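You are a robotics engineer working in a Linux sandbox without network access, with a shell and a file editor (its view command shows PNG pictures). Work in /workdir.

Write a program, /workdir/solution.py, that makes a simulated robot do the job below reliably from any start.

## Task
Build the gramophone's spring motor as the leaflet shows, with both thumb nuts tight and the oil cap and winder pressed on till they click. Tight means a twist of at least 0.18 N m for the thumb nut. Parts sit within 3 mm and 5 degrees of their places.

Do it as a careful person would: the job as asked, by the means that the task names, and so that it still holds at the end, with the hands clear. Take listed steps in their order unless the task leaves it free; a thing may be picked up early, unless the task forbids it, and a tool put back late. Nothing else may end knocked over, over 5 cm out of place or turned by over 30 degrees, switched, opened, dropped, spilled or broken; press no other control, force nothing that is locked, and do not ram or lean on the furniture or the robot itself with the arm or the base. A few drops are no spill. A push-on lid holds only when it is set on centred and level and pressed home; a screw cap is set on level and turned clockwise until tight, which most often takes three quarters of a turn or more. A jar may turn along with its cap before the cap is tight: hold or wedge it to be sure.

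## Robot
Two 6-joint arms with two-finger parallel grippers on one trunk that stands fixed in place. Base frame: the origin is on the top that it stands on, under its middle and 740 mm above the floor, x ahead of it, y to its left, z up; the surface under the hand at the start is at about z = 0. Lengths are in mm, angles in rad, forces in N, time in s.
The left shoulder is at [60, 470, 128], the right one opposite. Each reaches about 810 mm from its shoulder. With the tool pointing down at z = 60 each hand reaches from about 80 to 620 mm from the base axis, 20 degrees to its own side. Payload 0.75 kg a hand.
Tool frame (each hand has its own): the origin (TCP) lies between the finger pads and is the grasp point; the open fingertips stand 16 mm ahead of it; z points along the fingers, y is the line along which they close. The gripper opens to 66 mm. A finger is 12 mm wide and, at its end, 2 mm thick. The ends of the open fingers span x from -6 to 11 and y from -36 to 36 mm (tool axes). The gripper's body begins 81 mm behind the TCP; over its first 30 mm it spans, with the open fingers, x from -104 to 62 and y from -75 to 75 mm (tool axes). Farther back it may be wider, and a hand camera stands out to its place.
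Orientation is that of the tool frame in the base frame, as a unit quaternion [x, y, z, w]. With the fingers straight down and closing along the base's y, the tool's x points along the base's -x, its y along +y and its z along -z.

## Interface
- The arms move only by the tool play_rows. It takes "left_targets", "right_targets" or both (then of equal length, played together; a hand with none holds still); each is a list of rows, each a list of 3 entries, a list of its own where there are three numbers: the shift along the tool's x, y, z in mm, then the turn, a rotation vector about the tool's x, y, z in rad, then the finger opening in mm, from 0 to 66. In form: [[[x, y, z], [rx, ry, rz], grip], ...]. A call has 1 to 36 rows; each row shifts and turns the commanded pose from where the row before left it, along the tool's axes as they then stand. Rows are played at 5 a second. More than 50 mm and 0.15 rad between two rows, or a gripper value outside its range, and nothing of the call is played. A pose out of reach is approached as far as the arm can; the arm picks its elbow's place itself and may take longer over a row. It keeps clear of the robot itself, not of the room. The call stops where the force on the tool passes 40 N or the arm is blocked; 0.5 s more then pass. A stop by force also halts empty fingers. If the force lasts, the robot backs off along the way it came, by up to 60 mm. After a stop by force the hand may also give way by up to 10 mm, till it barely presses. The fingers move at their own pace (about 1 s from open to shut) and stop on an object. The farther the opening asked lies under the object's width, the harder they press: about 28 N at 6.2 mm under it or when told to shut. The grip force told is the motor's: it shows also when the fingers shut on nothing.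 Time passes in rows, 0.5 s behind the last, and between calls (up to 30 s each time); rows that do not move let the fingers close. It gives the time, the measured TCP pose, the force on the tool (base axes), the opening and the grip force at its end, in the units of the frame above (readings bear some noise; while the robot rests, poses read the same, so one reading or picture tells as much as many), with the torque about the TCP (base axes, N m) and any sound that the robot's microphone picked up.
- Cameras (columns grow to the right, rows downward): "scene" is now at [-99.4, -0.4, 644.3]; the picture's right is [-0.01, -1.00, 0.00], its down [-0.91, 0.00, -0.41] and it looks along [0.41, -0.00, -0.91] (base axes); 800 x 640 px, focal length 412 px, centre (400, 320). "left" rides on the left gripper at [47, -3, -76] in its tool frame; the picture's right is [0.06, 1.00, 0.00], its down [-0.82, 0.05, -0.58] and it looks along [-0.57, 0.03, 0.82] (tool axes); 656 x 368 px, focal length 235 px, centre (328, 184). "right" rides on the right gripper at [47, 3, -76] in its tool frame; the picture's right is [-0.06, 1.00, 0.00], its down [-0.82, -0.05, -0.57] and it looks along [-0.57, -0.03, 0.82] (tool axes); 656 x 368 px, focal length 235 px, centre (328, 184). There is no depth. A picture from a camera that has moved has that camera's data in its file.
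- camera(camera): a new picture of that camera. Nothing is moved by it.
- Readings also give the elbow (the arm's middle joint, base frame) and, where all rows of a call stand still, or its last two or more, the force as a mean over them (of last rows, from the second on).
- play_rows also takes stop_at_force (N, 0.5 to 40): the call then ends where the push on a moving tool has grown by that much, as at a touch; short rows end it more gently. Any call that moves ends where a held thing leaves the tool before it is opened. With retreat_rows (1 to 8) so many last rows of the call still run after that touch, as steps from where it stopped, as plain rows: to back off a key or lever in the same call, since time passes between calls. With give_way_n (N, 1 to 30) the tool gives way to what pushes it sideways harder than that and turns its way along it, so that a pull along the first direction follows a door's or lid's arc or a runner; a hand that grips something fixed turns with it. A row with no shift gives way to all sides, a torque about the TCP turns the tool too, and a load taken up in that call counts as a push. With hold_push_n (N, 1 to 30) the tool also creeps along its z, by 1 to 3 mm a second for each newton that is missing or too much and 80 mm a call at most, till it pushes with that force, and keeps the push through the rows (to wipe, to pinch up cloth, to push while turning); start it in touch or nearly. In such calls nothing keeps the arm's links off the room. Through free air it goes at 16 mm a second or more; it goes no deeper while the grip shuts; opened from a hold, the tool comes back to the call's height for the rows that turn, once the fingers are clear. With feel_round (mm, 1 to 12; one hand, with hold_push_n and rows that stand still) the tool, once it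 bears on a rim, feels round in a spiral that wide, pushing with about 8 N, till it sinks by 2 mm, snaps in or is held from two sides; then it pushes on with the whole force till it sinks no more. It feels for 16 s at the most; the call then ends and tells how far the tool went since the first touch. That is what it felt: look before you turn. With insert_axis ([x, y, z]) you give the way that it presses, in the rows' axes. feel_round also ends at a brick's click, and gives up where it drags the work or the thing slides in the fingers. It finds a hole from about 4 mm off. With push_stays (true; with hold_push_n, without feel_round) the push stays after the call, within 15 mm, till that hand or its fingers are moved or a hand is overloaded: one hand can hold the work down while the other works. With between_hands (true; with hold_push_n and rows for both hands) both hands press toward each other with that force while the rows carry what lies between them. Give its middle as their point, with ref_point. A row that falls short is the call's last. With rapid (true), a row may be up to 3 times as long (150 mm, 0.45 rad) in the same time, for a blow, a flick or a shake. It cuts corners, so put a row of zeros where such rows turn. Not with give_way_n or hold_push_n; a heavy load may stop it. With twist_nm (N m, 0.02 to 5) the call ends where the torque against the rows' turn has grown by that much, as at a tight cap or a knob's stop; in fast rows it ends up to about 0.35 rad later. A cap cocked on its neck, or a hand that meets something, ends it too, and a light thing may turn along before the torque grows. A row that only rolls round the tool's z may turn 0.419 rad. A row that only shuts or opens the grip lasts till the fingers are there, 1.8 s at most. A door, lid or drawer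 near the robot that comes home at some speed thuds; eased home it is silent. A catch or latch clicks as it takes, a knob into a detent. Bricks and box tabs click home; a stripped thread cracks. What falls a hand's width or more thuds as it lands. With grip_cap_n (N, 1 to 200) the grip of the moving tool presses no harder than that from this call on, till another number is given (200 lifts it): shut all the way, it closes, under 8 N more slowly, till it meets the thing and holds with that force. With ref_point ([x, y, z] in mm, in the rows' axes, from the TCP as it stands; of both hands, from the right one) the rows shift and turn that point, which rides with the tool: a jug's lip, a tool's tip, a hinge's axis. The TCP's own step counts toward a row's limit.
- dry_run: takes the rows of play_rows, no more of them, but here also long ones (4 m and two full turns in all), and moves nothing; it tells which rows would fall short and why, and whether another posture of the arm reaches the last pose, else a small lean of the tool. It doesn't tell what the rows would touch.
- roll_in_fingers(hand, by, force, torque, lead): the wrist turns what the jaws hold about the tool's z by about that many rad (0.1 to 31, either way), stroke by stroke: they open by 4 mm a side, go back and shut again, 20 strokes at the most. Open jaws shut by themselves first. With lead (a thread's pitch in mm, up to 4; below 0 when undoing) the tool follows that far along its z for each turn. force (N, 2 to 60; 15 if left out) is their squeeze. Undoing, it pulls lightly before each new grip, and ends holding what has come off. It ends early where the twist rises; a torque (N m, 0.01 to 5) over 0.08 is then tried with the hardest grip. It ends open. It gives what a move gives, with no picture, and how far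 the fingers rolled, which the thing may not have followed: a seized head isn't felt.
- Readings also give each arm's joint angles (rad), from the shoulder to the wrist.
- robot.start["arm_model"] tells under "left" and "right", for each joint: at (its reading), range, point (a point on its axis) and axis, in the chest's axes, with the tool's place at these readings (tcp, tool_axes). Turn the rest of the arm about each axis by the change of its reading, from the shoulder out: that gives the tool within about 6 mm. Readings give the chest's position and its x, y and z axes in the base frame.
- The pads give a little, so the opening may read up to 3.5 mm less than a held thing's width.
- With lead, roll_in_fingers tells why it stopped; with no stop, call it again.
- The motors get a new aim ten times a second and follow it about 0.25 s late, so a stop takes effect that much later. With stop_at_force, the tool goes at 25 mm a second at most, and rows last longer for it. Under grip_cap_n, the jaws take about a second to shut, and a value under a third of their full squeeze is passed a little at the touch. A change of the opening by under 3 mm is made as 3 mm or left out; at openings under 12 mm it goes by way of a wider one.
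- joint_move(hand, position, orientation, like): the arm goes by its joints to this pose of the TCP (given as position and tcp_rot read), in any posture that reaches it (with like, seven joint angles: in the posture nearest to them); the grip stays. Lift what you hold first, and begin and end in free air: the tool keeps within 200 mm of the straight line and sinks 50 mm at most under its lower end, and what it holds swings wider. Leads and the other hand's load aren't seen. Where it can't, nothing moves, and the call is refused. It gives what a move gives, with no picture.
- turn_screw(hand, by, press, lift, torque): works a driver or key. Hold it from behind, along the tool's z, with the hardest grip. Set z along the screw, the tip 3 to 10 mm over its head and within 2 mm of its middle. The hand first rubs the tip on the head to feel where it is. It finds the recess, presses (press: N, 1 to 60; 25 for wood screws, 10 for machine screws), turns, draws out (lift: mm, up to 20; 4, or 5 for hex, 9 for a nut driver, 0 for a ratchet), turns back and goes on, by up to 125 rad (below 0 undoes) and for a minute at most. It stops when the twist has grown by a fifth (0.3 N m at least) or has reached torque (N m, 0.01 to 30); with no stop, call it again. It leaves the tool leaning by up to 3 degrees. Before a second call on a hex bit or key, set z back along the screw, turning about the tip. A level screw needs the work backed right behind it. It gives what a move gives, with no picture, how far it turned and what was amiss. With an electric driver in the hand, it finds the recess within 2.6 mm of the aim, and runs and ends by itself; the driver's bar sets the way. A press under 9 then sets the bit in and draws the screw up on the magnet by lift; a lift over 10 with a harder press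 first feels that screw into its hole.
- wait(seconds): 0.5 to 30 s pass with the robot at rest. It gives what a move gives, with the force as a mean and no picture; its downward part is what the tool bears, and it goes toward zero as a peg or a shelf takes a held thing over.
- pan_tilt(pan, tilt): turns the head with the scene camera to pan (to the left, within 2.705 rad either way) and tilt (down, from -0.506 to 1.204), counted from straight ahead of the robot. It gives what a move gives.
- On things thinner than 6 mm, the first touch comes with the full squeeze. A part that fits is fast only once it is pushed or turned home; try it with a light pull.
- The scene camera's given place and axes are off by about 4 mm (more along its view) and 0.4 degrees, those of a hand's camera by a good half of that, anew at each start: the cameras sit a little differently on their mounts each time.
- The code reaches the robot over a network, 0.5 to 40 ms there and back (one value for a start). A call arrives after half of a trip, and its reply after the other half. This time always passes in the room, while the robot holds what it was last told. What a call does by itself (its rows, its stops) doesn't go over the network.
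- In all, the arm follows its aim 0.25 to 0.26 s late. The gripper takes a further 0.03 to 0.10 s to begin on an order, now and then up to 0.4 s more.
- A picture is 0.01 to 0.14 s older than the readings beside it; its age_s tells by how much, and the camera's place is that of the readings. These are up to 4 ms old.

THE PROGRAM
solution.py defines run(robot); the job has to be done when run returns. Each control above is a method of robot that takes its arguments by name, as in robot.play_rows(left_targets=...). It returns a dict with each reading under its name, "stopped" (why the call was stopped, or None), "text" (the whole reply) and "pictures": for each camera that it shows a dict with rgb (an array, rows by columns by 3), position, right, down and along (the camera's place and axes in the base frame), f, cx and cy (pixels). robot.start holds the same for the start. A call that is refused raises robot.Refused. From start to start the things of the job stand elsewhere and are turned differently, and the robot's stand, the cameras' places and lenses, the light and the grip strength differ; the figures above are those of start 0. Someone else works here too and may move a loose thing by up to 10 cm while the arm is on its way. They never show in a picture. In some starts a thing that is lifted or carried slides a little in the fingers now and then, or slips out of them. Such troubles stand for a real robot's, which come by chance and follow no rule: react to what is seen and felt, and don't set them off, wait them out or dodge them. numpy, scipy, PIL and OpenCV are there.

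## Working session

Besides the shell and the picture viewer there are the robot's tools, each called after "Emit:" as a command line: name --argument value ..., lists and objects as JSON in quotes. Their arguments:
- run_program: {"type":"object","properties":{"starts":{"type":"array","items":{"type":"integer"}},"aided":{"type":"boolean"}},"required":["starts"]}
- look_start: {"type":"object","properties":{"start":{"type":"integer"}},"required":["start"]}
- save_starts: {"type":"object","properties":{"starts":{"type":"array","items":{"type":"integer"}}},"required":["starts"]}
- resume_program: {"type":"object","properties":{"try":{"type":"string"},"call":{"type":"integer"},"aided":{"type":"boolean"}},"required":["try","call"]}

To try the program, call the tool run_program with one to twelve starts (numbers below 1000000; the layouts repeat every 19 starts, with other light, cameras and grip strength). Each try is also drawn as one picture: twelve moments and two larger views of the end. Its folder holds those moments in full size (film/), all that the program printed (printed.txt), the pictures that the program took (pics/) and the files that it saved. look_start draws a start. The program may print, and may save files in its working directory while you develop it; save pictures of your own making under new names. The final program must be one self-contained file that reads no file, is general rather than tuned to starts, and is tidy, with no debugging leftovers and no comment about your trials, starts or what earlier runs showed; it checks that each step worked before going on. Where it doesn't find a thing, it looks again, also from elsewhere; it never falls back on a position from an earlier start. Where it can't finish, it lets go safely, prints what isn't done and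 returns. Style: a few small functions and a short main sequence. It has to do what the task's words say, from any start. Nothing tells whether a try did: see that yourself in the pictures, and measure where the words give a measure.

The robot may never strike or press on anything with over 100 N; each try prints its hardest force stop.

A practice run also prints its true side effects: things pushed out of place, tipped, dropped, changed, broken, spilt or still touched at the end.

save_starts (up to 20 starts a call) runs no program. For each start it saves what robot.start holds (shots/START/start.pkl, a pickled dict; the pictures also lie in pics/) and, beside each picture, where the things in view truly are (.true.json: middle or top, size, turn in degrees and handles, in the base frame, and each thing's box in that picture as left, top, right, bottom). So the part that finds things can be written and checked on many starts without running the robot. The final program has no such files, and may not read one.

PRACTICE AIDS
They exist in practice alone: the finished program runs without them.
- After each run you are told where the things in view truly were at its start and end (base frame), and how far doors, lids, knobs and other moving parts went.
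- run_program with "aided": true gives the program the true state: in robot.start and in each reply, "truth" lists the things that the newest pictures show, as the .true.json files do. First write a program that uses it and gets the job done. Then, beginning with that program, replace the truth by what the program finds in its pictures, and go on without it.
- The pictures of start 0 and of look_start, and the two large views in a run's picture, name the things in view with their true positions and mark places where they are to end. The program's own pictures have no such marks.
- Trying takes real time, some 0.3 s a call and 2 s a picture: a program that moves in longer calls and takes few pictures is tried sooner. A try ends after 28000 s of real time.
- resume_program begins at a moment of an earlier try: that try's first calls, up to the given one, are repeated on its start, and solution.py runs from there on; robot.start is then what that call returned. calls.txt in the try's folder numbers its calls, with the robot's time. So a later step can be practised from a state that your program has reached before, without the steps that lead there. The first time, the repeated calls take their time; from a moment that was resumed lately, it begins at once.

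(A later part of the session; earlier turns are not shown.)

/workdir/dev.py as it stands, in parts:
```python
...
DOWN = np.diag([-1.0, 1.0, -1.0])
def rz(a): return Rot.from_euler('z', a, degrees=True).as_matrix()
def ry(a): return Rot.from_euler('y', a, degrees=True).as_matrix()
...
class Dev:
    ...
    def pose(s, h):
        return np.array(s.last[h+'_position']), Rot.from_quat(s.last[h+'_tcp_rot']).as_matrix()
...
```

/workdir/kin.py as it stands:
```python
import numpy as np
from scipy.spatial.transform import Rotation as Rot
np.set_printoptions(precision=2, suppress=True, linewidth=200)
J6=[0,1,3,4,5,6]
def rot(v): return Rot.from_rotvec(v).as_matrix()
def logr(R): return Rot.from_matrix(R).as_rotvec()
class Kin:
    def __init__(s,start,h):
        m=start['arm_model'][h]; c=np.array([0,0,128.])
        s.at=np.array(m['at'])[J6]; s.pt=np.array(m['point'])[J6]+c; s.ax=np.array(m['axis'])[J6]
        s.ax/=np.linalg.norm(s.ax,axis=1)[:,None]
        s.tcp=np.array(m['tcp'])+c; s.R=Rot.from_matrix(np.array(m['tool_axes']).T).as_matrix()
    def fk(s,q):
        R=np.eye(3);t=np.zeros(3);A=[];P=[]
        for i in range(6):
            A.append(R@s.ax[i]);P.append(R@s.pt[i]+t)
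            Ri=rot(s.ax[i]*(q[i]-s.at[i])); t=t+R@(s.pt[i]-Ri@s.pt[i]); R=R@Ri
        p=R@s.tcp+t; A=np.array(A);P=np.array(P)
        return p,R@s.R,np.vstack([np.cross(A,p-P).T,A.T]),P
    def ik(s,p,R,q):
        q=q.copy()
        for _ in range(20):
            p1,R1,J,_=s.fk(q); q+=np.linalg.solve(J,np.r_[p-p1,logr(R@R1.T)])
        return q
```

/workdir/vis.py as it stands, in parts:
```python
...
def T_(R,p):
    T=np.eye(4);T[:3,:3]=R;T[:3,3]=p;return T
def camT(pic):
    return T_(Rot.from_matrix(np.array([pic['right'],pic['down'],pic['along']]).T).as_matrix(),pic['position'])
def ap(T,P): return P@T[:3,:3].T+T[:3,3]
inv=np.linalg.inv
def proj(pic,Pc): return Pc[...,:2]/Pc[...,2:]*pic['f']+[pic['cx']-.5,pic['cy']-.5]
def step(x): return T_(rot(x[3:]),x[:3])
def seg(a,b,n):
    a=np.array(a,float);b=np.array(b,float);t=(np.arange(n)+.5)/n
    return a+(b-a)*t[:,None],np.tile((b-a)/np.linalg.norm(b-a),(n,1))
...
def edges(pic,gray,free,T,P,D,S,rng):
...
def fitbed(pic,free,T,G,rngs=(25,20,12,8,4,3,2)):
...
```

View /workdir/w/a.png

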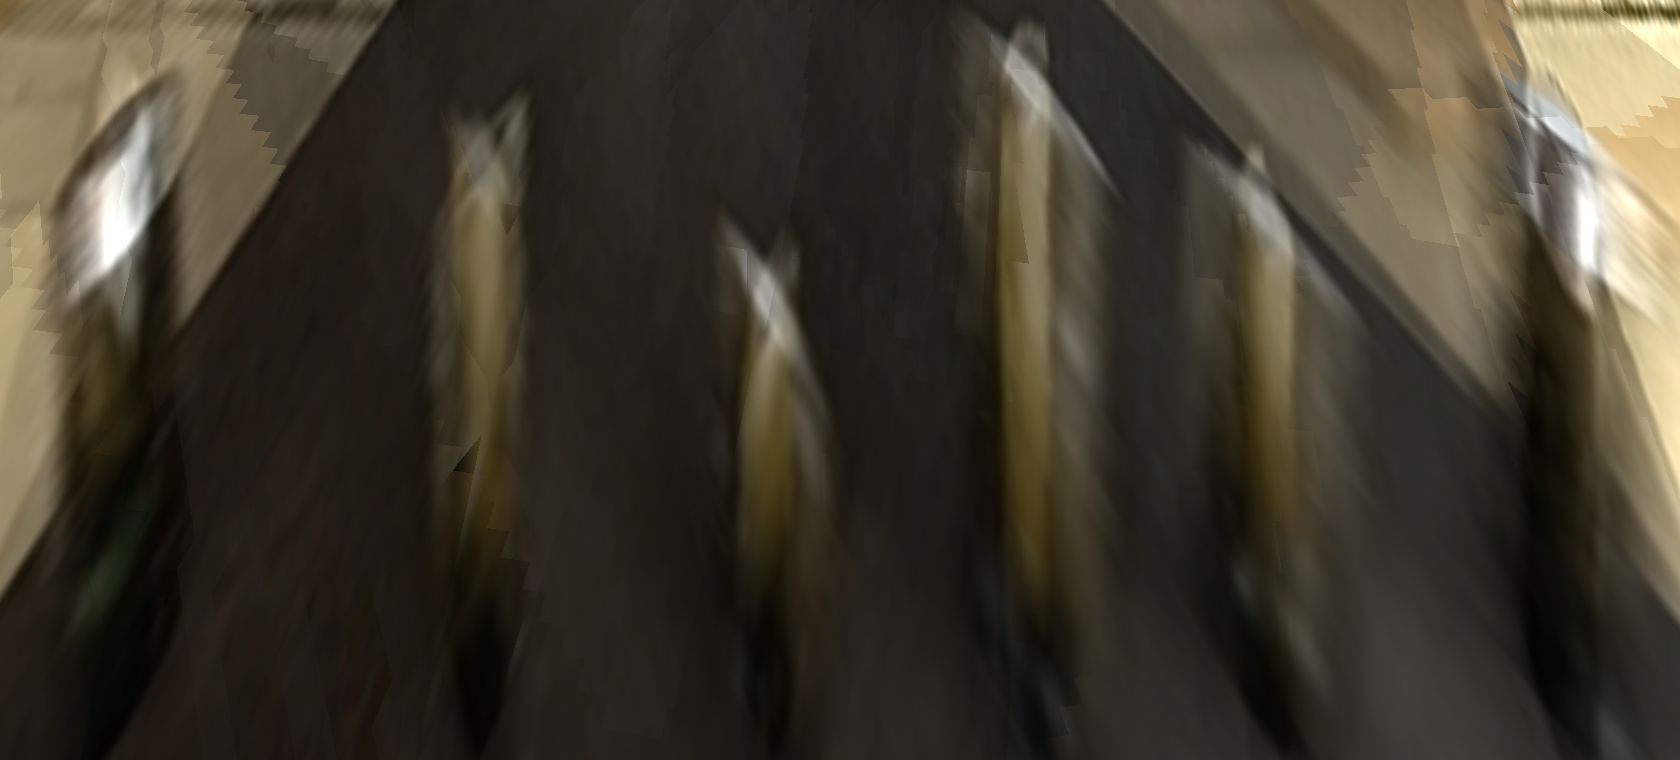

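```bash
cd /workdir; cat > solution.py <<'EOF'
import sys; sys.path.insert(0,'/workdir')
from dev import *
def run(robot):
    d=Dev(robot); log=[]
    cmd={h:d.pose(h) for h in ('left','right')}
    def go(h,p,R,g=66,pic=None):
        rows=d.rows(*cmd[h],np.array(p,float),R,g,step=30)
        for i in range(0,len(rows),36):
            d.last=robot.play_rows(**{h+'_targets':rows[i:i+36]})
        if g!=66: d.last=robot.play_rows(**{h+'_targets':[[[0,0,0],[0,0,0],g]]*3})
        cmd[h]=(np.array(p,float),R)
        e=dict(h=h,cmd=cmd[h],tag=pic,r={k:v for k,v in d.last.items() if k not in('pictures','text')})
        if pic: e['pic']=robot.camera(camera=h)['pictures'][h]
        log.append(e)
    for h,s in (('left',1),('right',-1)): go(h,[300,s*380,200],DOWN)
    T=robot.camera(camera='scene')['truth']
    for h,s in (('left',1),('right',-1)):
        sh=np.array([60,s*470.]);done=set()
        go(h,[400,s*450,120],ry(25)@DOWN,66)
        for g in (66,50,35,20,10,0): go(h,[400,s*450,120],ry(25)@DOWN,g,pic=f'g{g}')
        for t in T:
            c=np.array(t['centre'][:2]);dist=np.linalg.norm(c-sh)
            if c[1]*s<0 or t['name'] in done or t['name'] in('leaflet','motor bed','mug','bridge rest') or dist<260: continue
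            done.add(t['name']);u=(c-sh)/dist;R=rz(np.degrees(np.arctan2(u[1],u[0])))@ry(-25)@DOWN
            z=t['foot_top_z'][1]
            p=c-u*15
            go(h,[*p,170],R);go(h,[*p,max(z+28,50)],R,pic=t['name']);go(h,[*p,170],R)
        for p,yaw,pit in (([200,s*170,120],-s*80,-30),([165,s*110,125],-s*45,-30),([160,s*40,135],-s*30,-25),([250,s*130,125],-s*115,-30),([170,s*20,125],-s*0,-15),([160,s*80,120],s*0,-20)):
            R=rz(yaw)@ry(pit)@DOWN
            go(h,[p[0],p[1],190],R);go(h,p,R,pic='bed');go(h,[p[0],p[1],190],R)
        go(h,[300,s*380,200],DOWN)
    pickle.dump(dict(log=log,start=robot.start),open('log.pkl','wb'))
EOF
```

```text
(no output)
```

Emit:
run_program --starts '[17,3]' --aided true

```text
start 17: the program ran to its end; ended at 130 s after 125 calls; force stops 0; side effects: none; picture: runs/006_start17/film.png
truly, at the start (base frame, mm): fibre wheel middle [111.0, 309.0, 19.0], turned -115.0 degrees; spring barrel middle [33.0, 219.0, 13.0], turned -122.0 degrees; brass wheel middle [314.0, 298.0, 20.0], turned 116.0 degrees; ratchet middle [93.0, 112.0, 8.0], turned 127.0 degrees; governor middle [364.0, 141.0, 20.0], turned -172.0 degrees; motor bridge middle [285.0, -265.0, 27.0], turned -90.0 degrees; pillar middle [53.0, -110.0, 21.0], turned 36.0 degrees; rubber cushion middle [148.0, -254.0, 5.0], turned -90.0 degrees; pillar middle [112.0, -206.0, 21.0], turned -12.0 degrees; rubber cushion middle [88.0, -248.0, 5.0], turned 59.0 degrees; turntable hub middle [291.0, 95.0, 9.0], turned -112.0 degrees; thumb nut middle [358.0, -42.0, 7.0], turned -8.0 degrees; thumb nut middle [9.0, -237.0, 7.0], turned 131.0 degrees; oil cap middle [308.0, 47.0, 9.0], turned 49.0 degrees; winder middle [95.0, -2.0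, 9.0], turned -11.0 degrees; leaflet middle [507.0, -17.0, 133.0], turned -89.0 degrees
truly, at the end (base frame, mm): fibre wheel middle [111.0, 309.0, 19.0], turned -115.0 degrees; spring barrel middle [33.0, 219.0, 13.0], turned -122.0 degrees; brass wheel middle [314.0, 298.0, 20.0], turned 116.0 degrees; ratchet middle [93.0, 112.0, 8.0], turned 127.0 degrees; governor middle [364.0, 141.0, 20.0], turned -172.0 degrees; motor bridge middle [285.0, -265.0, 27.0], turned -90.0 degrees; pillar middle [53.0, -110.0, 21.0], turned 36.0 degrees; rubber cushion middle [148.0, -254.0, 5.0], turned -90.0 degrees; pillar middle [112.0, -206.0, 21.0], turned -12.0 degrees; rubber cushion middle [88.0, -248.0, 5.0], turned 59.0 degrees; turntable hub middle [291.0, 95.0, 9.0], turned -112.0 degrees; thumb nut middle [358.0, -42.0, 7.0], turned -8.0 degrees; thumb nut middle [9.0, -237.0, 7.0], turned 131.0 degrees; oil cap middle [308.0, 47.0, 9.0], turned 49.0 degrees; winder middle [95.0, -2.0, 9.0], turned -11.0 degrees; bridge rest middle [285.0, -265.0, 11.0], turned -90.0 degrees

start 3: the program ran to its end; ended at 140 s after 137 calls; force stops 0; side effects: none; picture: runs/006_start3/film.png
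truly, at the start (base frame, mm): fibre wheel middle [58.0, 160.0, 19.0], turned -75.0 degrees; spring barrel middle [194.0, 241.0, 13.0], turned -173.0 degrees; brass wheel middle [351.0, 278.0, 20.0], turned 28.0 degrees; ratchet middle [85.0, 89.0, 8.0], turned -50.0 degrees; governor middle [313.0, 138.0, 9.0], turned 162.0 degrees; motor bridge middle [336.0, -248.0, 27.0], turned -92.0 degrees; pillar middle [91.0, 28.0, 21.0], turned 110.0 degrees; rubber cushion middle [232.0, -237.0, 5.0], turned 50.0 degrees; pillar middle [48.0, -255.0, 21.0], turned -111.0 degrees; rubber cushion middle [161.0, -354.0, 5.0], turned 92.0 degrees; turntable hub middle [147.0, 350.0, 9.0], turned 74.0 degrees; thumb nut middle [315.0, -1.0, 7.0], turned 102.0 degrees; thumb nut middle [187.0, -303.0, 7.0], turned -76.0 degrees; oil cap middle [293.0, 56.0, 9.0], turned 125.0 degrees; winder middle [168.0, -183.0, 9.0], turned 171.0 degrees; mug middle [570.0, -530.0, 48.0], turned -78.0 degrees
truly, at the end (base frame, mm): fibre wheel middle [58.0, 160.0, 19.0], turned -75.0 degrees; spring barrel middle [194.0, 241.0, 13.0], turned -173.0 degrees; brass wheel middle [351.0, 278.0, 20.0], turned 28.0 degrees; ratchet middle [85.0, 89.0, 8.0], turned -50.0 degrees; governor middle [313.0, 138.0, 9.0], turned 162.0 degrees; motor bridge middle [336.0, -248.0, 27.0], turned -92.0 degrees; pillar middle [91.0, 28.0, 21.0], turned 110.0 degrees; rubber cushion middle [232.0, -237.0, 5.0], turned 50.0 degrees; pillar middle [48.0, -255.0, 21.0], turned -111.0 degrees; rubber cushion middle [161.0, -354.0, 5.0], turned 92.0 degrees; turntable hub middle [147.0, 350.0, 9.0], turned 74.0 degrees; thumb nut middle [315.0, -1.0, 7.0], turned 102.0 degrees; thumb nut middle [187.0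, -303.0, 7.0], turned -76.0 degrees; oil cap middle [293.0, 56.0, 9.0], turned 125.0 degrees; winder middle [168.0, -183.0, 9.0], turned 171.0 degrees; wheel board middle [280.0, 245.0, 13.0], turned -90.0 degrees
```

```bash
cd /workdir; cat > a5.py <<'EOF'
from vis import *
import pickle
ims=[];seen=set()
for s in (17,3):
  D=pickle.load(open(f'runs/006_start{s}/log.pkl','rb'))
  for e in D['log']:
    if e['tag'] and e['tag'][0:1] and e['tag']!='bed' and not e['tag'][1:].isdigit() and (e['tag'] not in seen or e['tag'] in('governor','winder')):
        seen.add(e['tag'])
        im=e['pic']['rgb'][::-1,::-1,::-1][188:368,228:428]
        im=cv2.resize(im,None,fx=2,fy=2,interpolation=cv2.INTER_CUBIC);cv2.putText(im,e['tag'],(3,14),0,.5,(0,255,255));ims.append(im)
while len(ims)%4: ims.append(ims[0]*0)
cv2.imwrite('w/a.png',np.vstack([np.hstack(ims[i:i+4]) for i in range(0,len(ims),4)]))
ims=[e['pic']['rgb'][::-1,::-1,::-1] for e in D['log'] if e['h']=='left' and e['tag'] and e['tag'][1:].isdigit()]
ims=[(255*(i/255.)**.5).astype('u1') for i in ims]
cv2.imwrite('w/b.png',np.vstack([np.hstack(ims[i:i+2]) for i in range(0,len(ims),2)]))
EOF
python3 a5.py
```

```text
(no output)
```

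View /workdir/w/a.png

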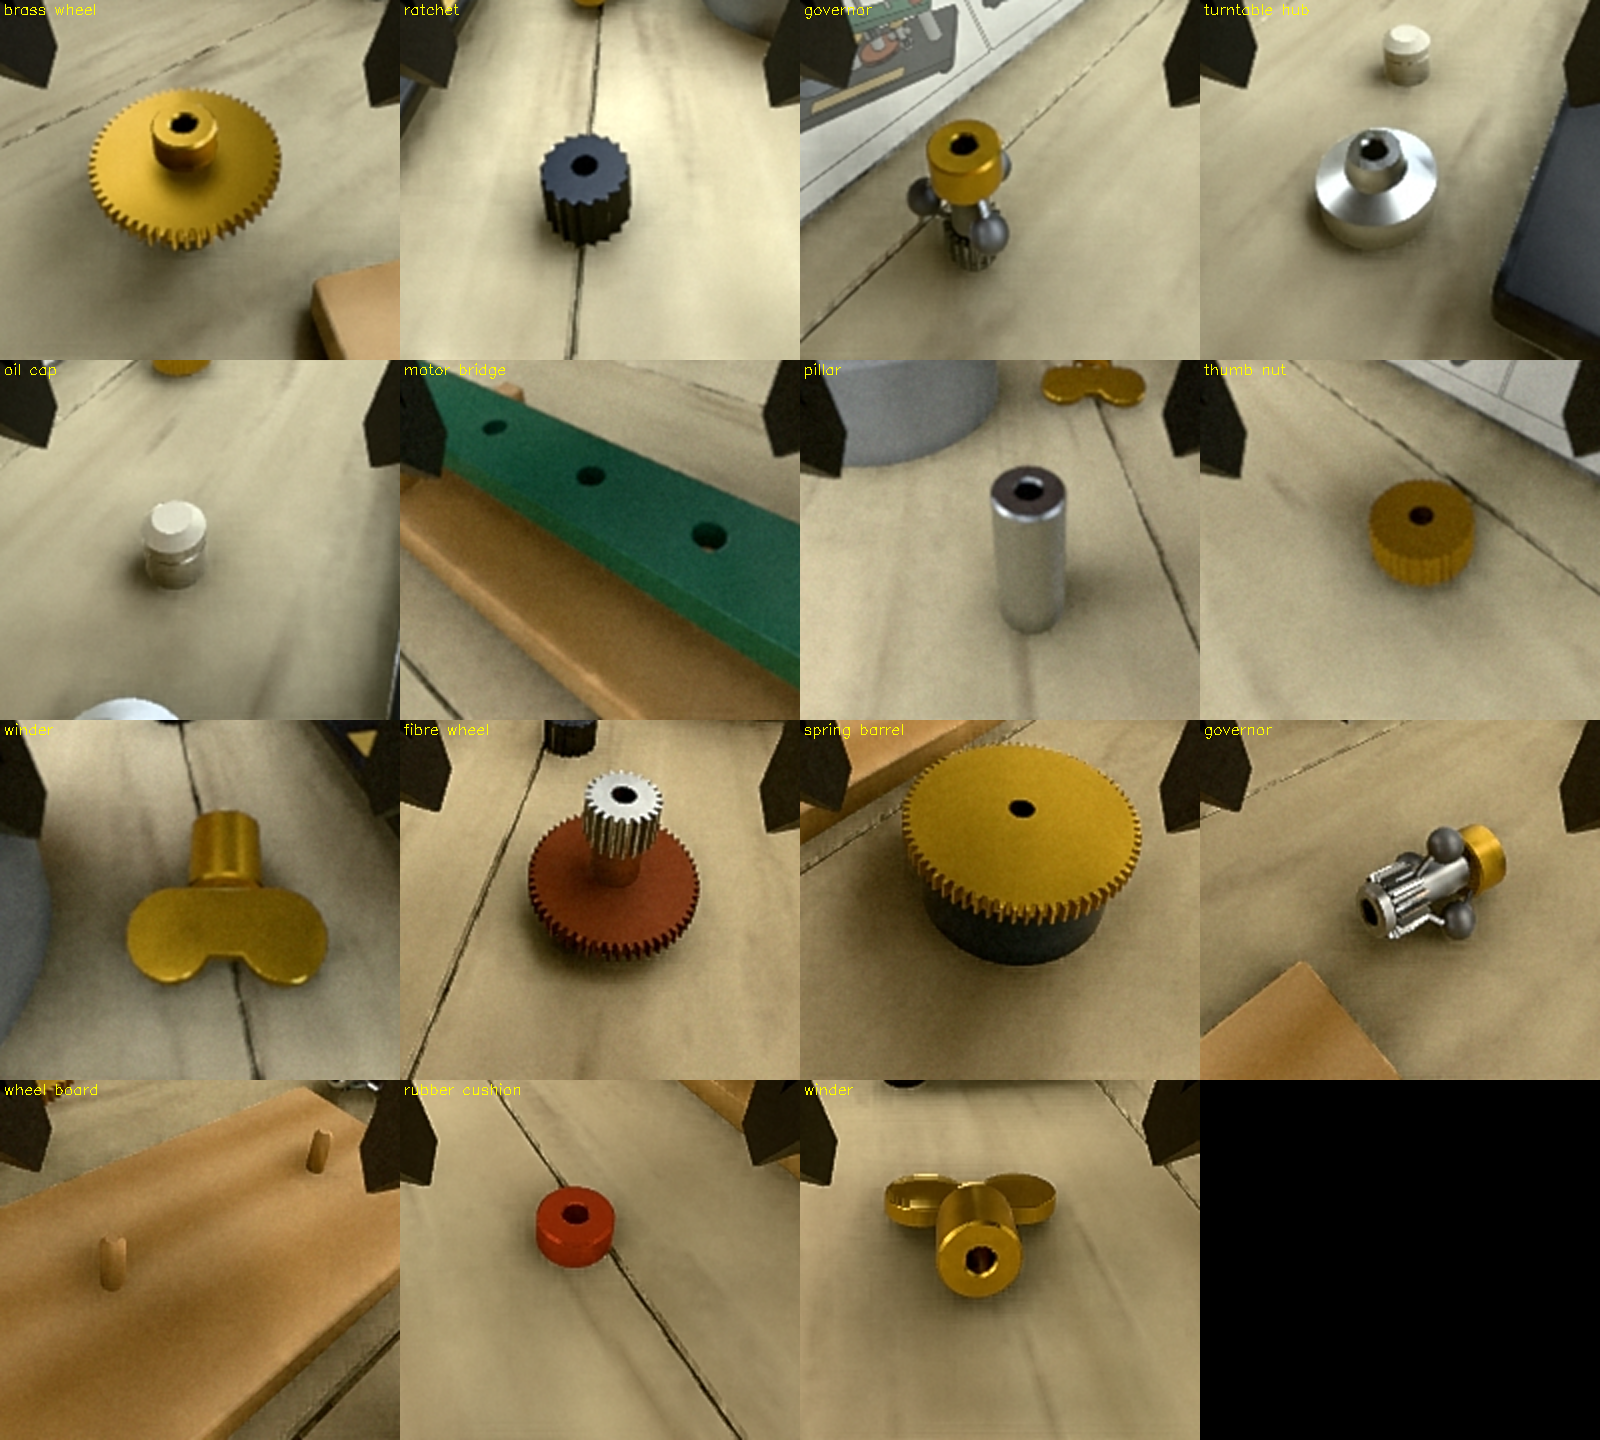

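View /workdir/w/b.png

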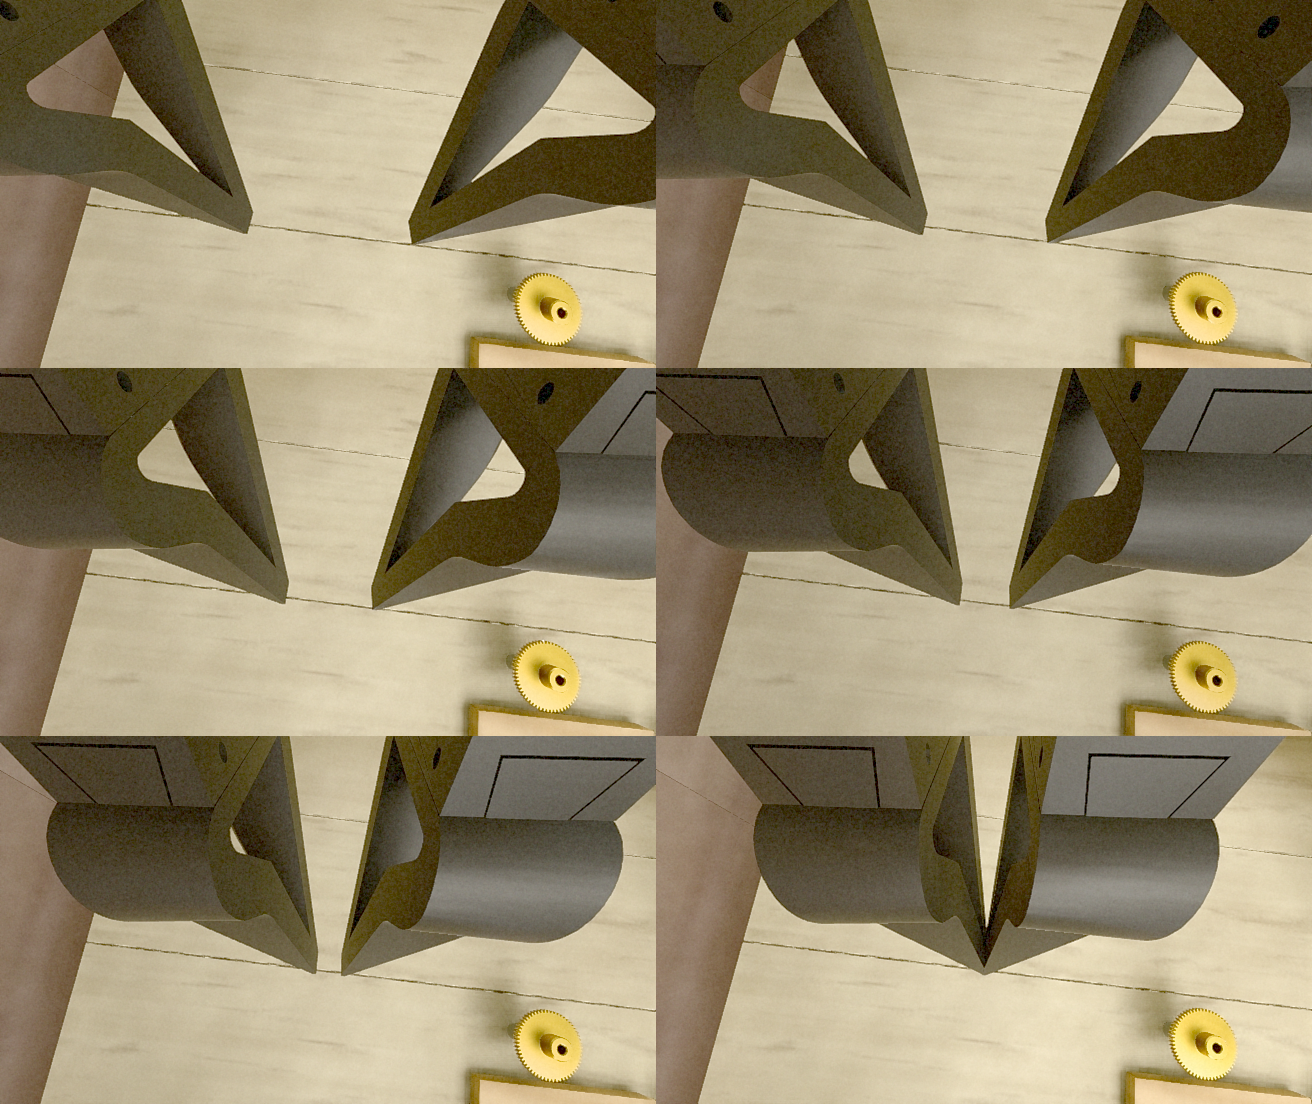

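```bash
cd /workdir; cat > a6.py <<'EOF'
from vis import *
import vis,pickle
from scipy.optimize._numdiff import approx_derivative
from scipy.sparse import lil_matrix
# rounded-edge model; plate top at z=0 in these coordinates + ZT
def bedpts(c,G):
    P=[];D=[];S=[];I=[]
    rho=G['rho'];L,W=G['L']-rho,G['W']-rho
    cs=[(-W,-L),(W,-L),(W,L),(-W,L)]
    for i in range(4):
        a,b=np.array(cs[i]),np.array(cs[(i+1)%4]);m=(a+b)/2;n=m/np.linalg.norm(m)
        low=(c[:2]-m)@n>rho;z=G['zb']+rho if low else G['zt']-rho
        p,d=seg([*(a*.97+b*.03),z],[*(b*.97+a*.03),z],[36,76][i%2]);o=np.cross(d[0],c-p[0]);o/=np.linalg.norm(o);o*=np.sign(o[:2]@n)
        P.append(p+o*rho);D.append(d);S+=[1]*len(p);I+=[i+4*low]*len(p)
    x0,x1,l=G['x0'],G['x1'],G['l']
    cs=[(x0,-l),(x1,-l),(x1,l),(x0,l)]
    for i in range(4):
        a,b=np.array(cs[i]),np.array(cs[(i+1)%4])
        p,d=seg([*(a*.94+b*.06),G['zl']],[*(b*.94+a*.06),G['zl']],[9,50][i%2]);P.append(p);D.append(d);S+=[-1]*len(p);I+=[8+i]*len(p)
    return np.vstack(P),np.vstack(D),np.array(S),np.array(I)
vis.bedpts=bedpts
G=dict(L=115,W=55,zt=18,zb=8,x0=-51,x1=-33,l=50,zl=18.4,rho=2.2)
if __name__=='__main__':
  F=pickle.load(open('w/fits2.pkl','rb'))[::2]
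  for s in (17,3):
    D=pickle.load(open(f'runs/006_start{s}/log.pkl','rb'))
    for h in('left','right'):
        E=[e for e in D['log'] if e['h']==h and 'pic' in e and e['tag'] not in('g50','g35','g20','g10','g0')]
        mx=np.percentile([e['pic']['rgb'].mean(2) for e in E],90,axis=0)
        free=cv2.erode((mx>75).astype('u1'),np.ones((5,5)),borderValue=0)
        for e in E:
            if e['tag']=='bed':
                best=None;T0=inv(camT(e['pic']))@T_(np.eye(3),[200,0,0])
                for k in range(8):
                    T,f=fitbed(e['pic'],free,step(np.r_[0,0,0,np.random.randn(3)*.03])@T0,G)
                    if best is None or len(f['r'])>len(best[1]['r']): best=T,f
                F.append(dict(s=s,h=h,e=e,T=best[0],free=free,side=True))
  for o in F: o['T'],o['f']=fitbed(o['e']['pic'],o['free'],o['T'],G,(4,3,2))
  F=[o for o in F if len(o['f']['r'])>.85*o['f']['tot'] and len(set(o['f']['I']))>=6];print(len(F),sum('side' in o for o in F))
  for o in F:
    P=bedpts(inv(o['T'])[:3,3],G)[0];o['k']=np.argmin(((o['f']['P'][:,None]-P)**2).sum(2),1)
  keys=['W','zb','x0','x1','l','zl','rho'];n=len(keys)+1
  def res(x):
    g=dict(G,**dict(zip(keys,x)))
    return np.concatenate([((proj(o['e']['pic'],ap(step(x[n+6*i:n+6+6*i]*[1,1,1,.005,.005,.005])@o['T'],bedpts(inv(o['T'])[:3,3],g)[0][o['k']]))-o['f']['m'])*o['f']['n']).sum(1)+x[n-1]*np.where(o['f']['I']<8,1,-1) for i,o in enumerate(F)])
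  x=np.r_[[G[k] for k in keys],0,np.zeros(6*len(F))]
  S=lil_matrix((len(res(x)),len(x)));S[:,:n]=1;a=0
  for i,o in enumerate(F): b=a+len(o['f']['r']);S[a:b,n+6*i:n+6+6*i]=1;a=b
  for it in range(5):
    r=res(x);J=approx_derivative(res,x,sparsity=S,abs_step=1e-4);w=1/(1+(r/.4)**2);x=x-np.linalg.solve((J.T@J.multiply(w[:,None])).toarray(),J.T@(r*w))
  print(dict(zip(keys+['bias'],x[:n].round(2).tolist())),r.std())
  for i,o in enumerate(F): o['T']=step(x[n+6*i:n+6+6*i]*[1,1,1,.005,.005,.005])@o['T']
  pickle.dump(F,open('w/fits3.pkl','wb'))
EOF
python3 a6.py
cat > a7.py <<'EOF'
from vis import *
import pickle
F=[o for o in pickle.load(open('w/fits3.pkl','rb')) if 'side' in o]
ys=[90.5,45.5,9,-23.5,-53.5,-90.5];zs=[85,85,68,95,78,85]
rows=[]
for y,z in zip(ys,zs):
    tip=np.array([0,y,z]);L=[]
    for o in F:
        c=inv(o['T'])[:3,3];pic=o['e']['pic'];u=proj(pic,ap(o['T'],tip)).astype(int)
        if not(10<u[0]<646 and 10<u[1]<358) or not o['free'][u[1]-8:u[1]+8,u[0]-8:u[0]+8].all():continue
        v=c-tip;L.append((np.linalg.norm(v[:2])/np.linalg.norm(v)**2,o,v))
    L.sort(key=lambda a:-a[0]);ims=[]
    for _,o,v in L[:6]:
        s=np.cross([0,0,1],v);s/=np.linalg.norm(s);pic=o['e']['pic']
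        Z,Y=np.meshgrid(np.arange(12,-14,-.125),np.arange(-9,9,.125),indexing='ij')
        u=proj(pic,ap(o['T'],tip+Y[...,None]*s+Z[...,None]*[0,0,1])).astype('f')
        im=cv2.remap(pic['rgb'][...,::-1],u[...,0],u[...,1],cv2.INTER_CUBIC)
        im[96,::4]=(0,0,255);im[::4,72]=(0,0,255);im[96::40,:10]=(0,255,0);im[96::-40,:10]=(0,255,0)
        cv2.putText(im,'%d el%d'%(z,np.degrees(np.arctan2(v[2],np.hypot(*v[:2])))),(3,14),0,.45,(0,255,255));ims.append(im)
    while len(ims)<6: ims.append(ims[0]*0)
    rows.append(np.hstack(ims))
cv2.imwrite('w/a.png',np.vstack([np.hstack(rows[i:i+2]) for i in (0,2,4)]))
EOF
python3 a7.py
```

```text
66 15
{'W': 55.0, 'zb': 5.79, 'x0': -51.16, 'x1': -32.84, 'l': 50.26, 'zl': 16.81, 'rho': 4.97, 'bias': -0.06} 0.25347066533161183
```

View /workdir/w/a.png

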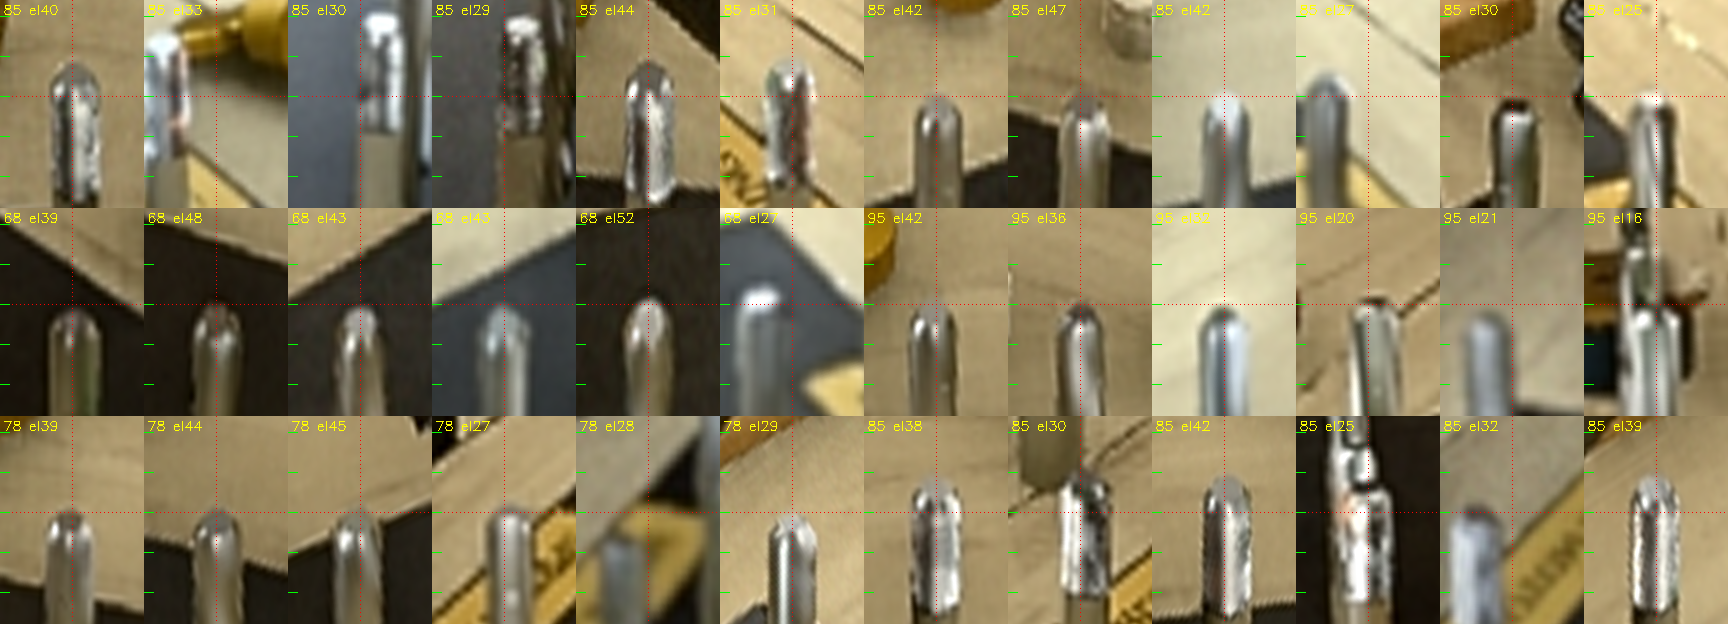

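```bash
cd /workdir; cat > a8.py <<'EOF'
from a6 import *
from scipy.optimize import least_squares
F=pickle.load(open('w/fits2.pkl','rb'))
G=dict(L=115,W=55,zt=18,zb=8,x0=-51,x1=-33,l=50,zl=18.4,rho=3)
for o in F: o['T'],o['f']=fitbed(o['e']['pic'],o['free'],o['T'],G,(4,3,2))
for s in (0,16):
  D=pickle.load(open(f'runs/005_start{s}/log.pkl','rb'))
  for h in('left','right'):
    K=Kin(D['start'],h);O=[o for o in F if o['s']==s and o['h']==h]
    for o in O:
        r=o['e']['r'];q=np.array(r[h+'_joint angles'])[J6];Tt=T_(Rot.from_quat(r[h+'_tcp_rot']).as_matrix(),r[h+'_position'])
        o['q']=q;o['Tt']=Tt;o['X']=inv(Tt)@camT(o['e']['pic']);o['lag']=K.ik(*o['e']['cmd'],q)-q
    X=np.mean([o['X'] for o in O],0)
    def res(x,mode):
        out=[]
        for o in O:
            dq=x[:6].copy()
            if mode>0: dq+=x[12:18]*np.tanh(o['lag']/np.array([2,10,6,4,3,2])*1000)
            p0,R0,J,_=K.fk(o['q']);p,R,_,_=K.fk(o['q']+dq)
            C=T_(R,p)@inv(T_(R0,p0))@camT(o['e']['pic'])@step(x[6:12])
            M=T_(np.eye(3),[200,0,0])@inv(o['T']);tip=np.array([0,0,100.])
            out.append(np.r_[ap(C,tip)-ap(M,tip),np.degrees(logr(C[:3,:3]@M[:3,:3].T))*3])
        return np.array(out)
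    for mode in (0,1):
        S=least_squares(lambda x:np.r_[res(x,mode).ravel(),x[:6]/.05*.5,x[6:9]/2*.5,x[9:12]/.005*.5,x[12:]/.01*.5],np.zeros(18),x_scale=np.r_[[.01]*6,1,1,1,[.01]*9],loss='soft_l1')
        r=res(S.x,mode);print(s,h,len(O),'q',np.degrees(S.x[:6]),'cam',S.x[6:9],np.degrees(S.x[9:12]),'back',np.degrees(S.x[12:]),'rms',r.std(0)/[1,1,1,3,3,3])
    if h=='left' and s==0: print(res(S.x,1)/[1,1,1,3,3,3])
EOF
python3 a8.py
```

```text
0 left 24 q [ 0.23 -0.76  0.42  2.03 -1.1   2.21] cam [ 0.76 -1.05 -1.29] [-0.09 -0.76 -0.47] back [0. 0. 0. 0. 0. 0.] rms [0.8  0.36 0.48 0.19 0.4  0.04]
0 left 24 q [ 0.24 -0.75  0.4   2.04 -1.17  2.18] cam [ 0.97 -1.1  -1.46] [-0.04 -0.7  -0.45] back [-0.03 -0.04 -0.05 -0.04 -0.04 -0.02] rms [0.8  0.36 0.45 0.18 0.39 0.04]
[[-0.49  0.45  0.11 -0.08 -0.14 -0.02]
 [-0.03  0.26 -0.27 -0.01  0.01  0.01]
 [ 0.29  0.45 -0.6  -0.25 -0.39 -0.1 ]
 [ 2.74 -1.05 -0.24  0.54  1.58  0.1 ]
 [-0.5  -0.45  0.59  0.35  0.09  0.08]
 [ 1.31  0.   -0.07 -0.25  0.46  0.01]
 [ 0.4   0.3  -0.49  0.06  0.12 -0.  ]
 [ 1.67  0.66 -0.9   0.27  0.77 -0.03]
 [ 0.24 -0.42  0.42  0.18 -0.26  0.04]
 [ 0.26 -0.25  1.58 -0.22  0.01 -0.05]
 [ 0.87 -0.36  0.21  0.14  0.21  0.04]
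 [-0.09 -0.09  0.03  0.07 -0.    0.02]
 [-0.29 -0.18 -0.06 -0.09  0.05 -0.02]
 [ 0.18 -0.2  -0.13  0.01  0.08 -0.03]
 [-0.46 -0.37  0.2   0.13 -0.23 -0.02]
 [-0.66 -0.06  0.21 -0.01 -0.17 -0.01]
 [-0.55 -0.4  -0.08  0.08 -0.08 -0.04]
 [ 0.07  0.16  0.1  -0.08 -0.06 -0.  ]
 [ 0.04  0.04  0.31 -0.07  0.03  0.  ]
 [-0.67  0.23 -0.12 -0.11 -0.16 -0.03]
 [-0.32  0.19 -0.18 -0.06 -0.12 -0.03]
 [-0.18  0.    0.18  0.02 -0.02 -0.  ]
 [-0.3  -0.19  0.06  0.   -0.06 -0.01]
 [-0.45  0.04 -0.09 -0.04 -0.06 -0.03]]
0 right 26 q [ 0.19  0.04 -0.03 -1.54  1.38 -0.  ] cam [ 1.89 -0.11 -1.59] [ 0.02 -0.04 -0.07] back [0. 0. 0. 0. 0. 0.] rms [0.75 0.56 0.52 0.16 0.24 0.08]
0 right 26 q [ 0.19  0.01 -0.02 -1.53  1.32  0.  ] cam [ 1.87 -0.14 -1.5 ] [ 0.04 -0.07 -0.09] back [-0.01 -0.04 -0.04 -0.06 -0.07 -0.03] rms [0.78 0.52 0.54 0.16 0.23 0.07]
16 left 25 q [-1.79 -0.58 -0.07  3.96  1.71  0.93] cam [ 2.91 -0.63  0.24] [-0.04 -0.16 -0.17] back [0. 0. 0. 0. 0. 0.] rms [0.96 0.31 0.25 0.11 0.18 0.03]
16 left 25 q [-1.8  -0.59 -0.08  3.95  1.73  0.94] cam [ 2.88 -0.68  0.38] [-0.04 -0.15 -0.17] back [ 0.03  0.01 -0.    0.01  0.    0.02] rms [0.95 0.31 0.25 0.1  0.18 0.04]
16 right 26 q [ 0.29 -0.69  0.52  0.25 -0.65 -1.11] cam [-1.61 -1.2   4.91] [-0.01  0.03  0.03] back [0. 0. 0. 0. 0. 0.] rms [0.47 0.43 0.39 0.06 0.16 0.04]
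16 right 26 q [ 0.29 -0.71  0.5   0.29 -0.64 -1.1 ] cam [-1.61 -1.29  5.14] [0.01 0.02 0.03] back [ 0.   -0.    0.   -0.13 -0.02 -0.  ] rms [0.48 0.4  0.4  0.07 0.14 0.04]
```

```bash
cd /workdir
cat > a9.py <<'EOF'
from vis import *
import pickle
D=pickle.load(open(f'runs/006_start3/log.pkl','rb'))
E={e['tag']:e for e in D['log'] if e['h']=='left' and e['tag']}
ims=[]
for g in ('g66','g20'):
    e=E[g];print(e['r']['left_opening'],e['pic']['f'])
    im=(255*(e['pic']['rgb'][...,::-1]/255.)**.5).astype('u1')[100:368,0:420]
    im=cv2.resize(im,None,fx=2.2,fy=2.2,interpolation=cv2.INTER_CUBIC)
    for x in range(0,420,20): im[::6,int((x+.5)*2.2)]=(255,0,0);cv2.putText(im,str(x),(int(x*2.2),12),0,.35,(0,0,255))
    for y in range(100,368,20): im[int((y-100+.5)*2.2),::6]=(255,0,0);cv2.putText(im,str(y),(895,int((y-100)*2.2)),0,.35,(0,0,255))
    ims.append(im)
cv2.imwrite('w/a.png',np.hstack(ims))
for g in ('g66','g50','g35','g20','g10','g0'): print(E[g]['r']['left_opening'],E[g]['r']['left_finger_force'])
EOF
python3 a9.py
```

```text
66.0 235.3
20.0 235.3
66.0 0.0
49.9 0.1
35.1 0.0
20.0 0.0
9.9 0.0
0.0 26.0
```

View /workdir/w/a.png

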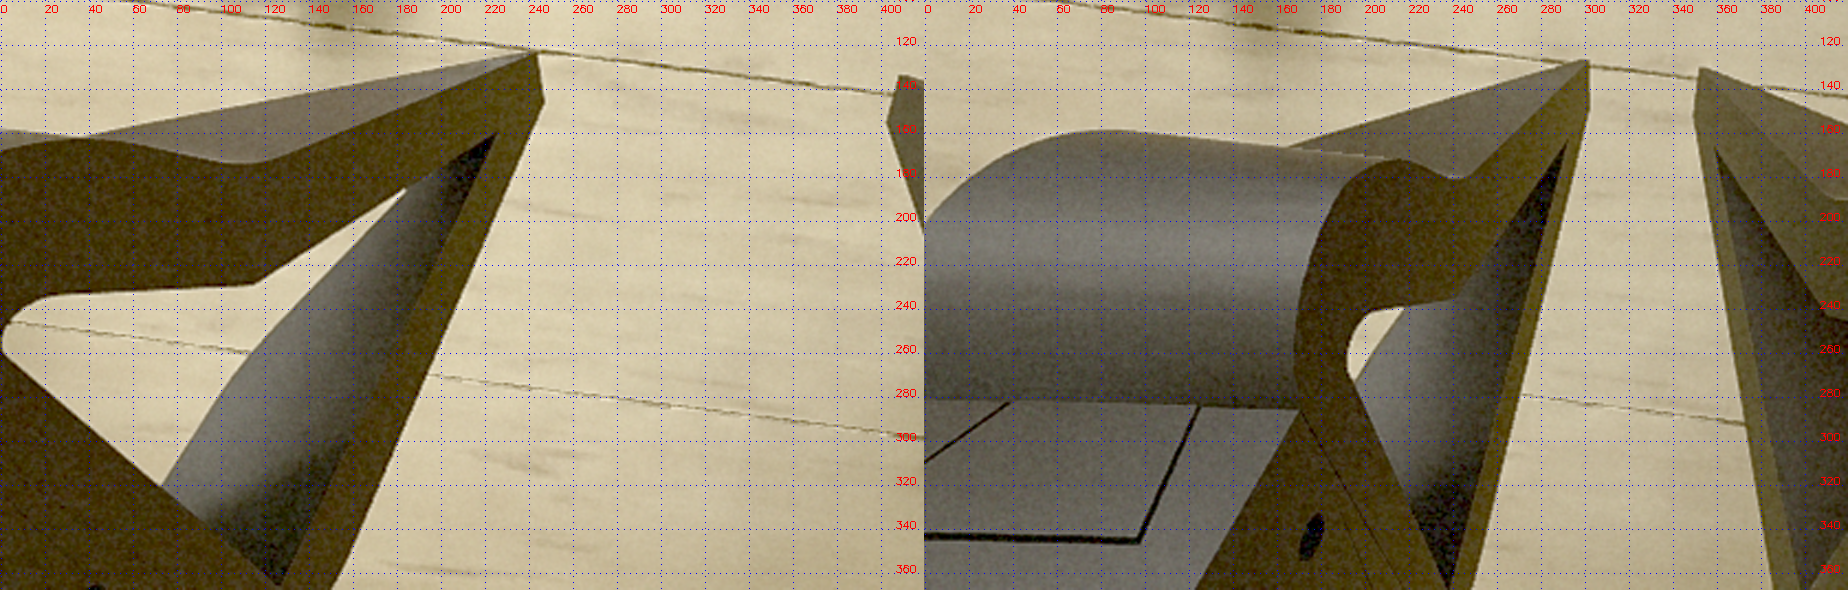

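```bash
cd /workdir; cat > a10.py <<'EOF'
from vis import *
import pickle
from scipy.optimize import least_squares
V=[]
def mount(r,h,pic): return inv(T_(Rot.from_quat(r[h+'_tcp_rot']).as_matrix(),r[h+'_position']))@camT(pic)
for s in (3,17):
    D=pickle.load(open(f'runs/006_start{s}/log.pkl','rb'))
    for e in D['log']:
        if e['tag'] and e['tag'][1:].isdigit(): V.append(dict(id=(s,e['h']),pic=e['pic'],o=float(e['tag'][1:]),X=mount(e['r'],e['h'],e['pic'])))
for s in range(19):
    S=pickle.load(open(f'shots/{s}/start.pkl','rb'))
    for h in('left','right'): V.append(dict(id=(s,h),pic=S['pictures'][h],o=66.,X=mount(S,h,S['pictures'][h])))
MX={}
for h in('left','right'):
    Xs=[v['X'] for v in V if v['id'][1]==h];R=Rot.from_matrix([X[:3,:3] for X in Xs]);p=np.array([X[:3,3] for X in Xs])
    print(h,p.mean(0),p.std(0),np.round(R.mean().as_rotvec(),4).tolist(),np.degrees((R*R.mean().inv()).as_rotvec()).std(0));MX[h]=T_(R.mean().as_matrix(),p.mean(0))
print('f',sorted(set(v['pic']['f'] for v in V)))
v=V[0];X=MX['left']
def tri(u66,u20):
    A=[];b=[]
    for u,o in((u66,66),(u20,20)):
        d=X[:3,:3]@np.r_[(np.array(u)-[327.5,183.5])/235.3,1];d/=np.linalg.norm(d);M=np.eye(3)-np.outer(d,d);A.append(M);b.append(M@(X[:3,3]+[0,o/2,0]))
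    return np.linalg.lstsq(np.vstack(A),np.concatenate(b),rcond=None)[0]
for a,b in(((243,122.5),(301,126)),((247,146),(302,149.5)),((150,368),(247,372)),((110,173),(243,181)),((40,162),(215,172)),((0,255),(192,262))): print(tri(a,b))
pickle.dump((V,MX),open('w/fing.pkl','wb'))
EOF
python3 a10.py
```

```text
left [ 46.84  -2.75 -75.58] [0.41 0.54 0.2 ] [-0.4898, -0.462, 1.4596] [0.07 0.07 0.05]
right [ 47.26   2.98 -76.07] [0.68 0.7  0.21] [-0.4686, -0.4988, 1.5749] [0.06 0.06 0.07]
f [235.3]
[10.93 -1.28 14.82]
[ 0.99 -0.83 14.01]
[-23.89  -7.95 -55.15]
[ 22.38  -6.35 -41.  ]
[ 28.83  -7.08 -48.33]
[ 20.87  -8.21 -57.13]
```

```bash
cd /workdir; cat > a11.py <<'EOF'
from vis import *
import pickle
from scipy.optimize._numdiff import approx_derivative
from scipy.sparse import lil_matrix
V,MX=pickle.load(open('w/fing.pkl','rb'))
for i in {v['id'] for v in V if v['o']!=66}: print(i,np.array([v['X'][:3,3] for v in V if v['id']==i]).std(0))
ids=sorted({v['id'] for v in V})
# y>0 finger: outer point A, near tip B, far tip C, root D
P0=np.array([[-0,30,-25],[11,1.3,15],[1,.8,14],[-24,8,-55.]])
def tri(u66,u20):
    X=MX['left'];A=[];b=[]
    for u,o in((u66,66),(u20,20)):
        d=X[:3,:3]@np.r_[(np.array(u)-[327.5,183.5])/235.3,1];d/=np.linalg.norm(d);M=np.eye(3)-np.outer(d,d);A.append(M);b.append(M@(X[:3,3]+[0,o/2,0]))
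    return np.linalg.lstsq(np.vstack(A),np.concatenate(b),rcond=None)[0]*[1,-1,1]
P0[0]=tri((40,160.5),(163,166));print(P0[0])
def pts(P,o):
    out=[];D=[];S=[]
    for sg in(1,-1):
        Q=(P+[0,o/2,0])*[1,sg,1]
        for a,b,t0,t1,n in((0,1,.15,.93,25),(1,2,.25,.8,6),(2,3,.05,.9,25)):
            p,d=seg(Q[a]+(Q[b]-Q[a])*t0,Q[a]+(Q[b]-Q[a])*t1,n);out.append(p);D.append(d);S+=[sg]*n
    return np.vstack(out),np.vstack(D),np.array(S)
x=np.r_[P0.ravel(),np.zeros(6*len(ids))]
def Tof(v,x):
    i=12+6*ids.index(v['id']);return inv(MX[v['id'][1]]@step(x[i:i+6]*[1,1,1,.01,.01,.01]))
V=[v for v in V if v['o']>15]
for rng in(14,10,6,4,3,2):
    for v in V:
        g=cv2.GaussianBlur(v['pic']['rgb'][...,:2].mean(2).astype('f'),(0,0),.6)
        v['m'],v['n'],v['g']=edges(v['pic'],g,np.ones(g.shape,'u1'),Tof(v,x),*pts(x[:12].reshape(4,3),v['o']),rng)
    def res(x): return np.concatenate([((proj(v['pic'],ap(Tof(v,x),pts(x[:12].reshape(4,3),v['o'])[0]))-v['m'])*v['n']).sum(1)[v['g']] for v in V])
    S=lil_matrix((len(res(x)),len(x)));S[:,:12]=1;a=0
    for v in V: b=a+v['g'].sum();i=12+6*ids.index(v['id']);S[a:b,i:i+6]=1;a=b
    W=np.r_[np.ones(12)/10**2,np.tile(1/np.array([1.5,1.5,1.5,.3,.3,.3])**2,len(ids))];x0=np.r_[P0.ravel(),np.zeros(6*len(ids))]
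    for it in range(3):
        r=res(x);J=approx_derivative(res,x,sparsity=S,abs_step=1e-4);w=1/(1+(r/rng/.25)**2)/(rng*.25)**2
        x=x-np.linalg.solve((J.T@J.multiply(w[:,None])).toarray()+np.diag(W),J.T@(r*w)+W*(x-x0))
    print(rng,len(r),np.median(abs(r)))
print(x[:12].reshape(4,3));c=x[12:].reshape(-1,6);print(c.mean(0),c.std(0))
for i in((0,'left'),(0,'right'),(16,'left'),(16,'right')): print(i,c[ids.index(i)])
EOF
python3 a11.py
```

```text
(3, 'left') [0.25 0.16 0.24]
(17, 'left') [0.09 0.09 0.14]
(3, 'right') [0.15 0.09 0.26]
(17, 'right') [0.17 0.15 0.05]
[ 21.4   23.29 -36.24]
14 5860 0.2892805739253487
10 5944 0.18141806619729162
6 5863 0.1330379216039086
4 5855 0.10898429703487267
3 5708 0.10421644443802841
2 5839 0.09148364900225525
[[ 18.95  24.96 -36.55]
 [  8.93   0.25  15.75]
 [ -0.98  -0.07  14.92]
 [-31.33   8.44 -67.47]]
[-0.09 -0.01  0.   -0.01  0.03  0.01] [1.18 1.03 2.47 0.16 0.35 0.27]
(0, 'left') [-1.37 -0.35 -3.51  0.2   0.34 -0.17]
(0, 'right') [ 1.53  0.63 -2.6   0.01 -0.3   0.53]
(16, 'left') [ 1.19  0.05 -2.14 -0.16  0.28 -0.17]
(16, 'right') [-1.69  0.15  1.98  0.1  -0.16 -0.11]
```

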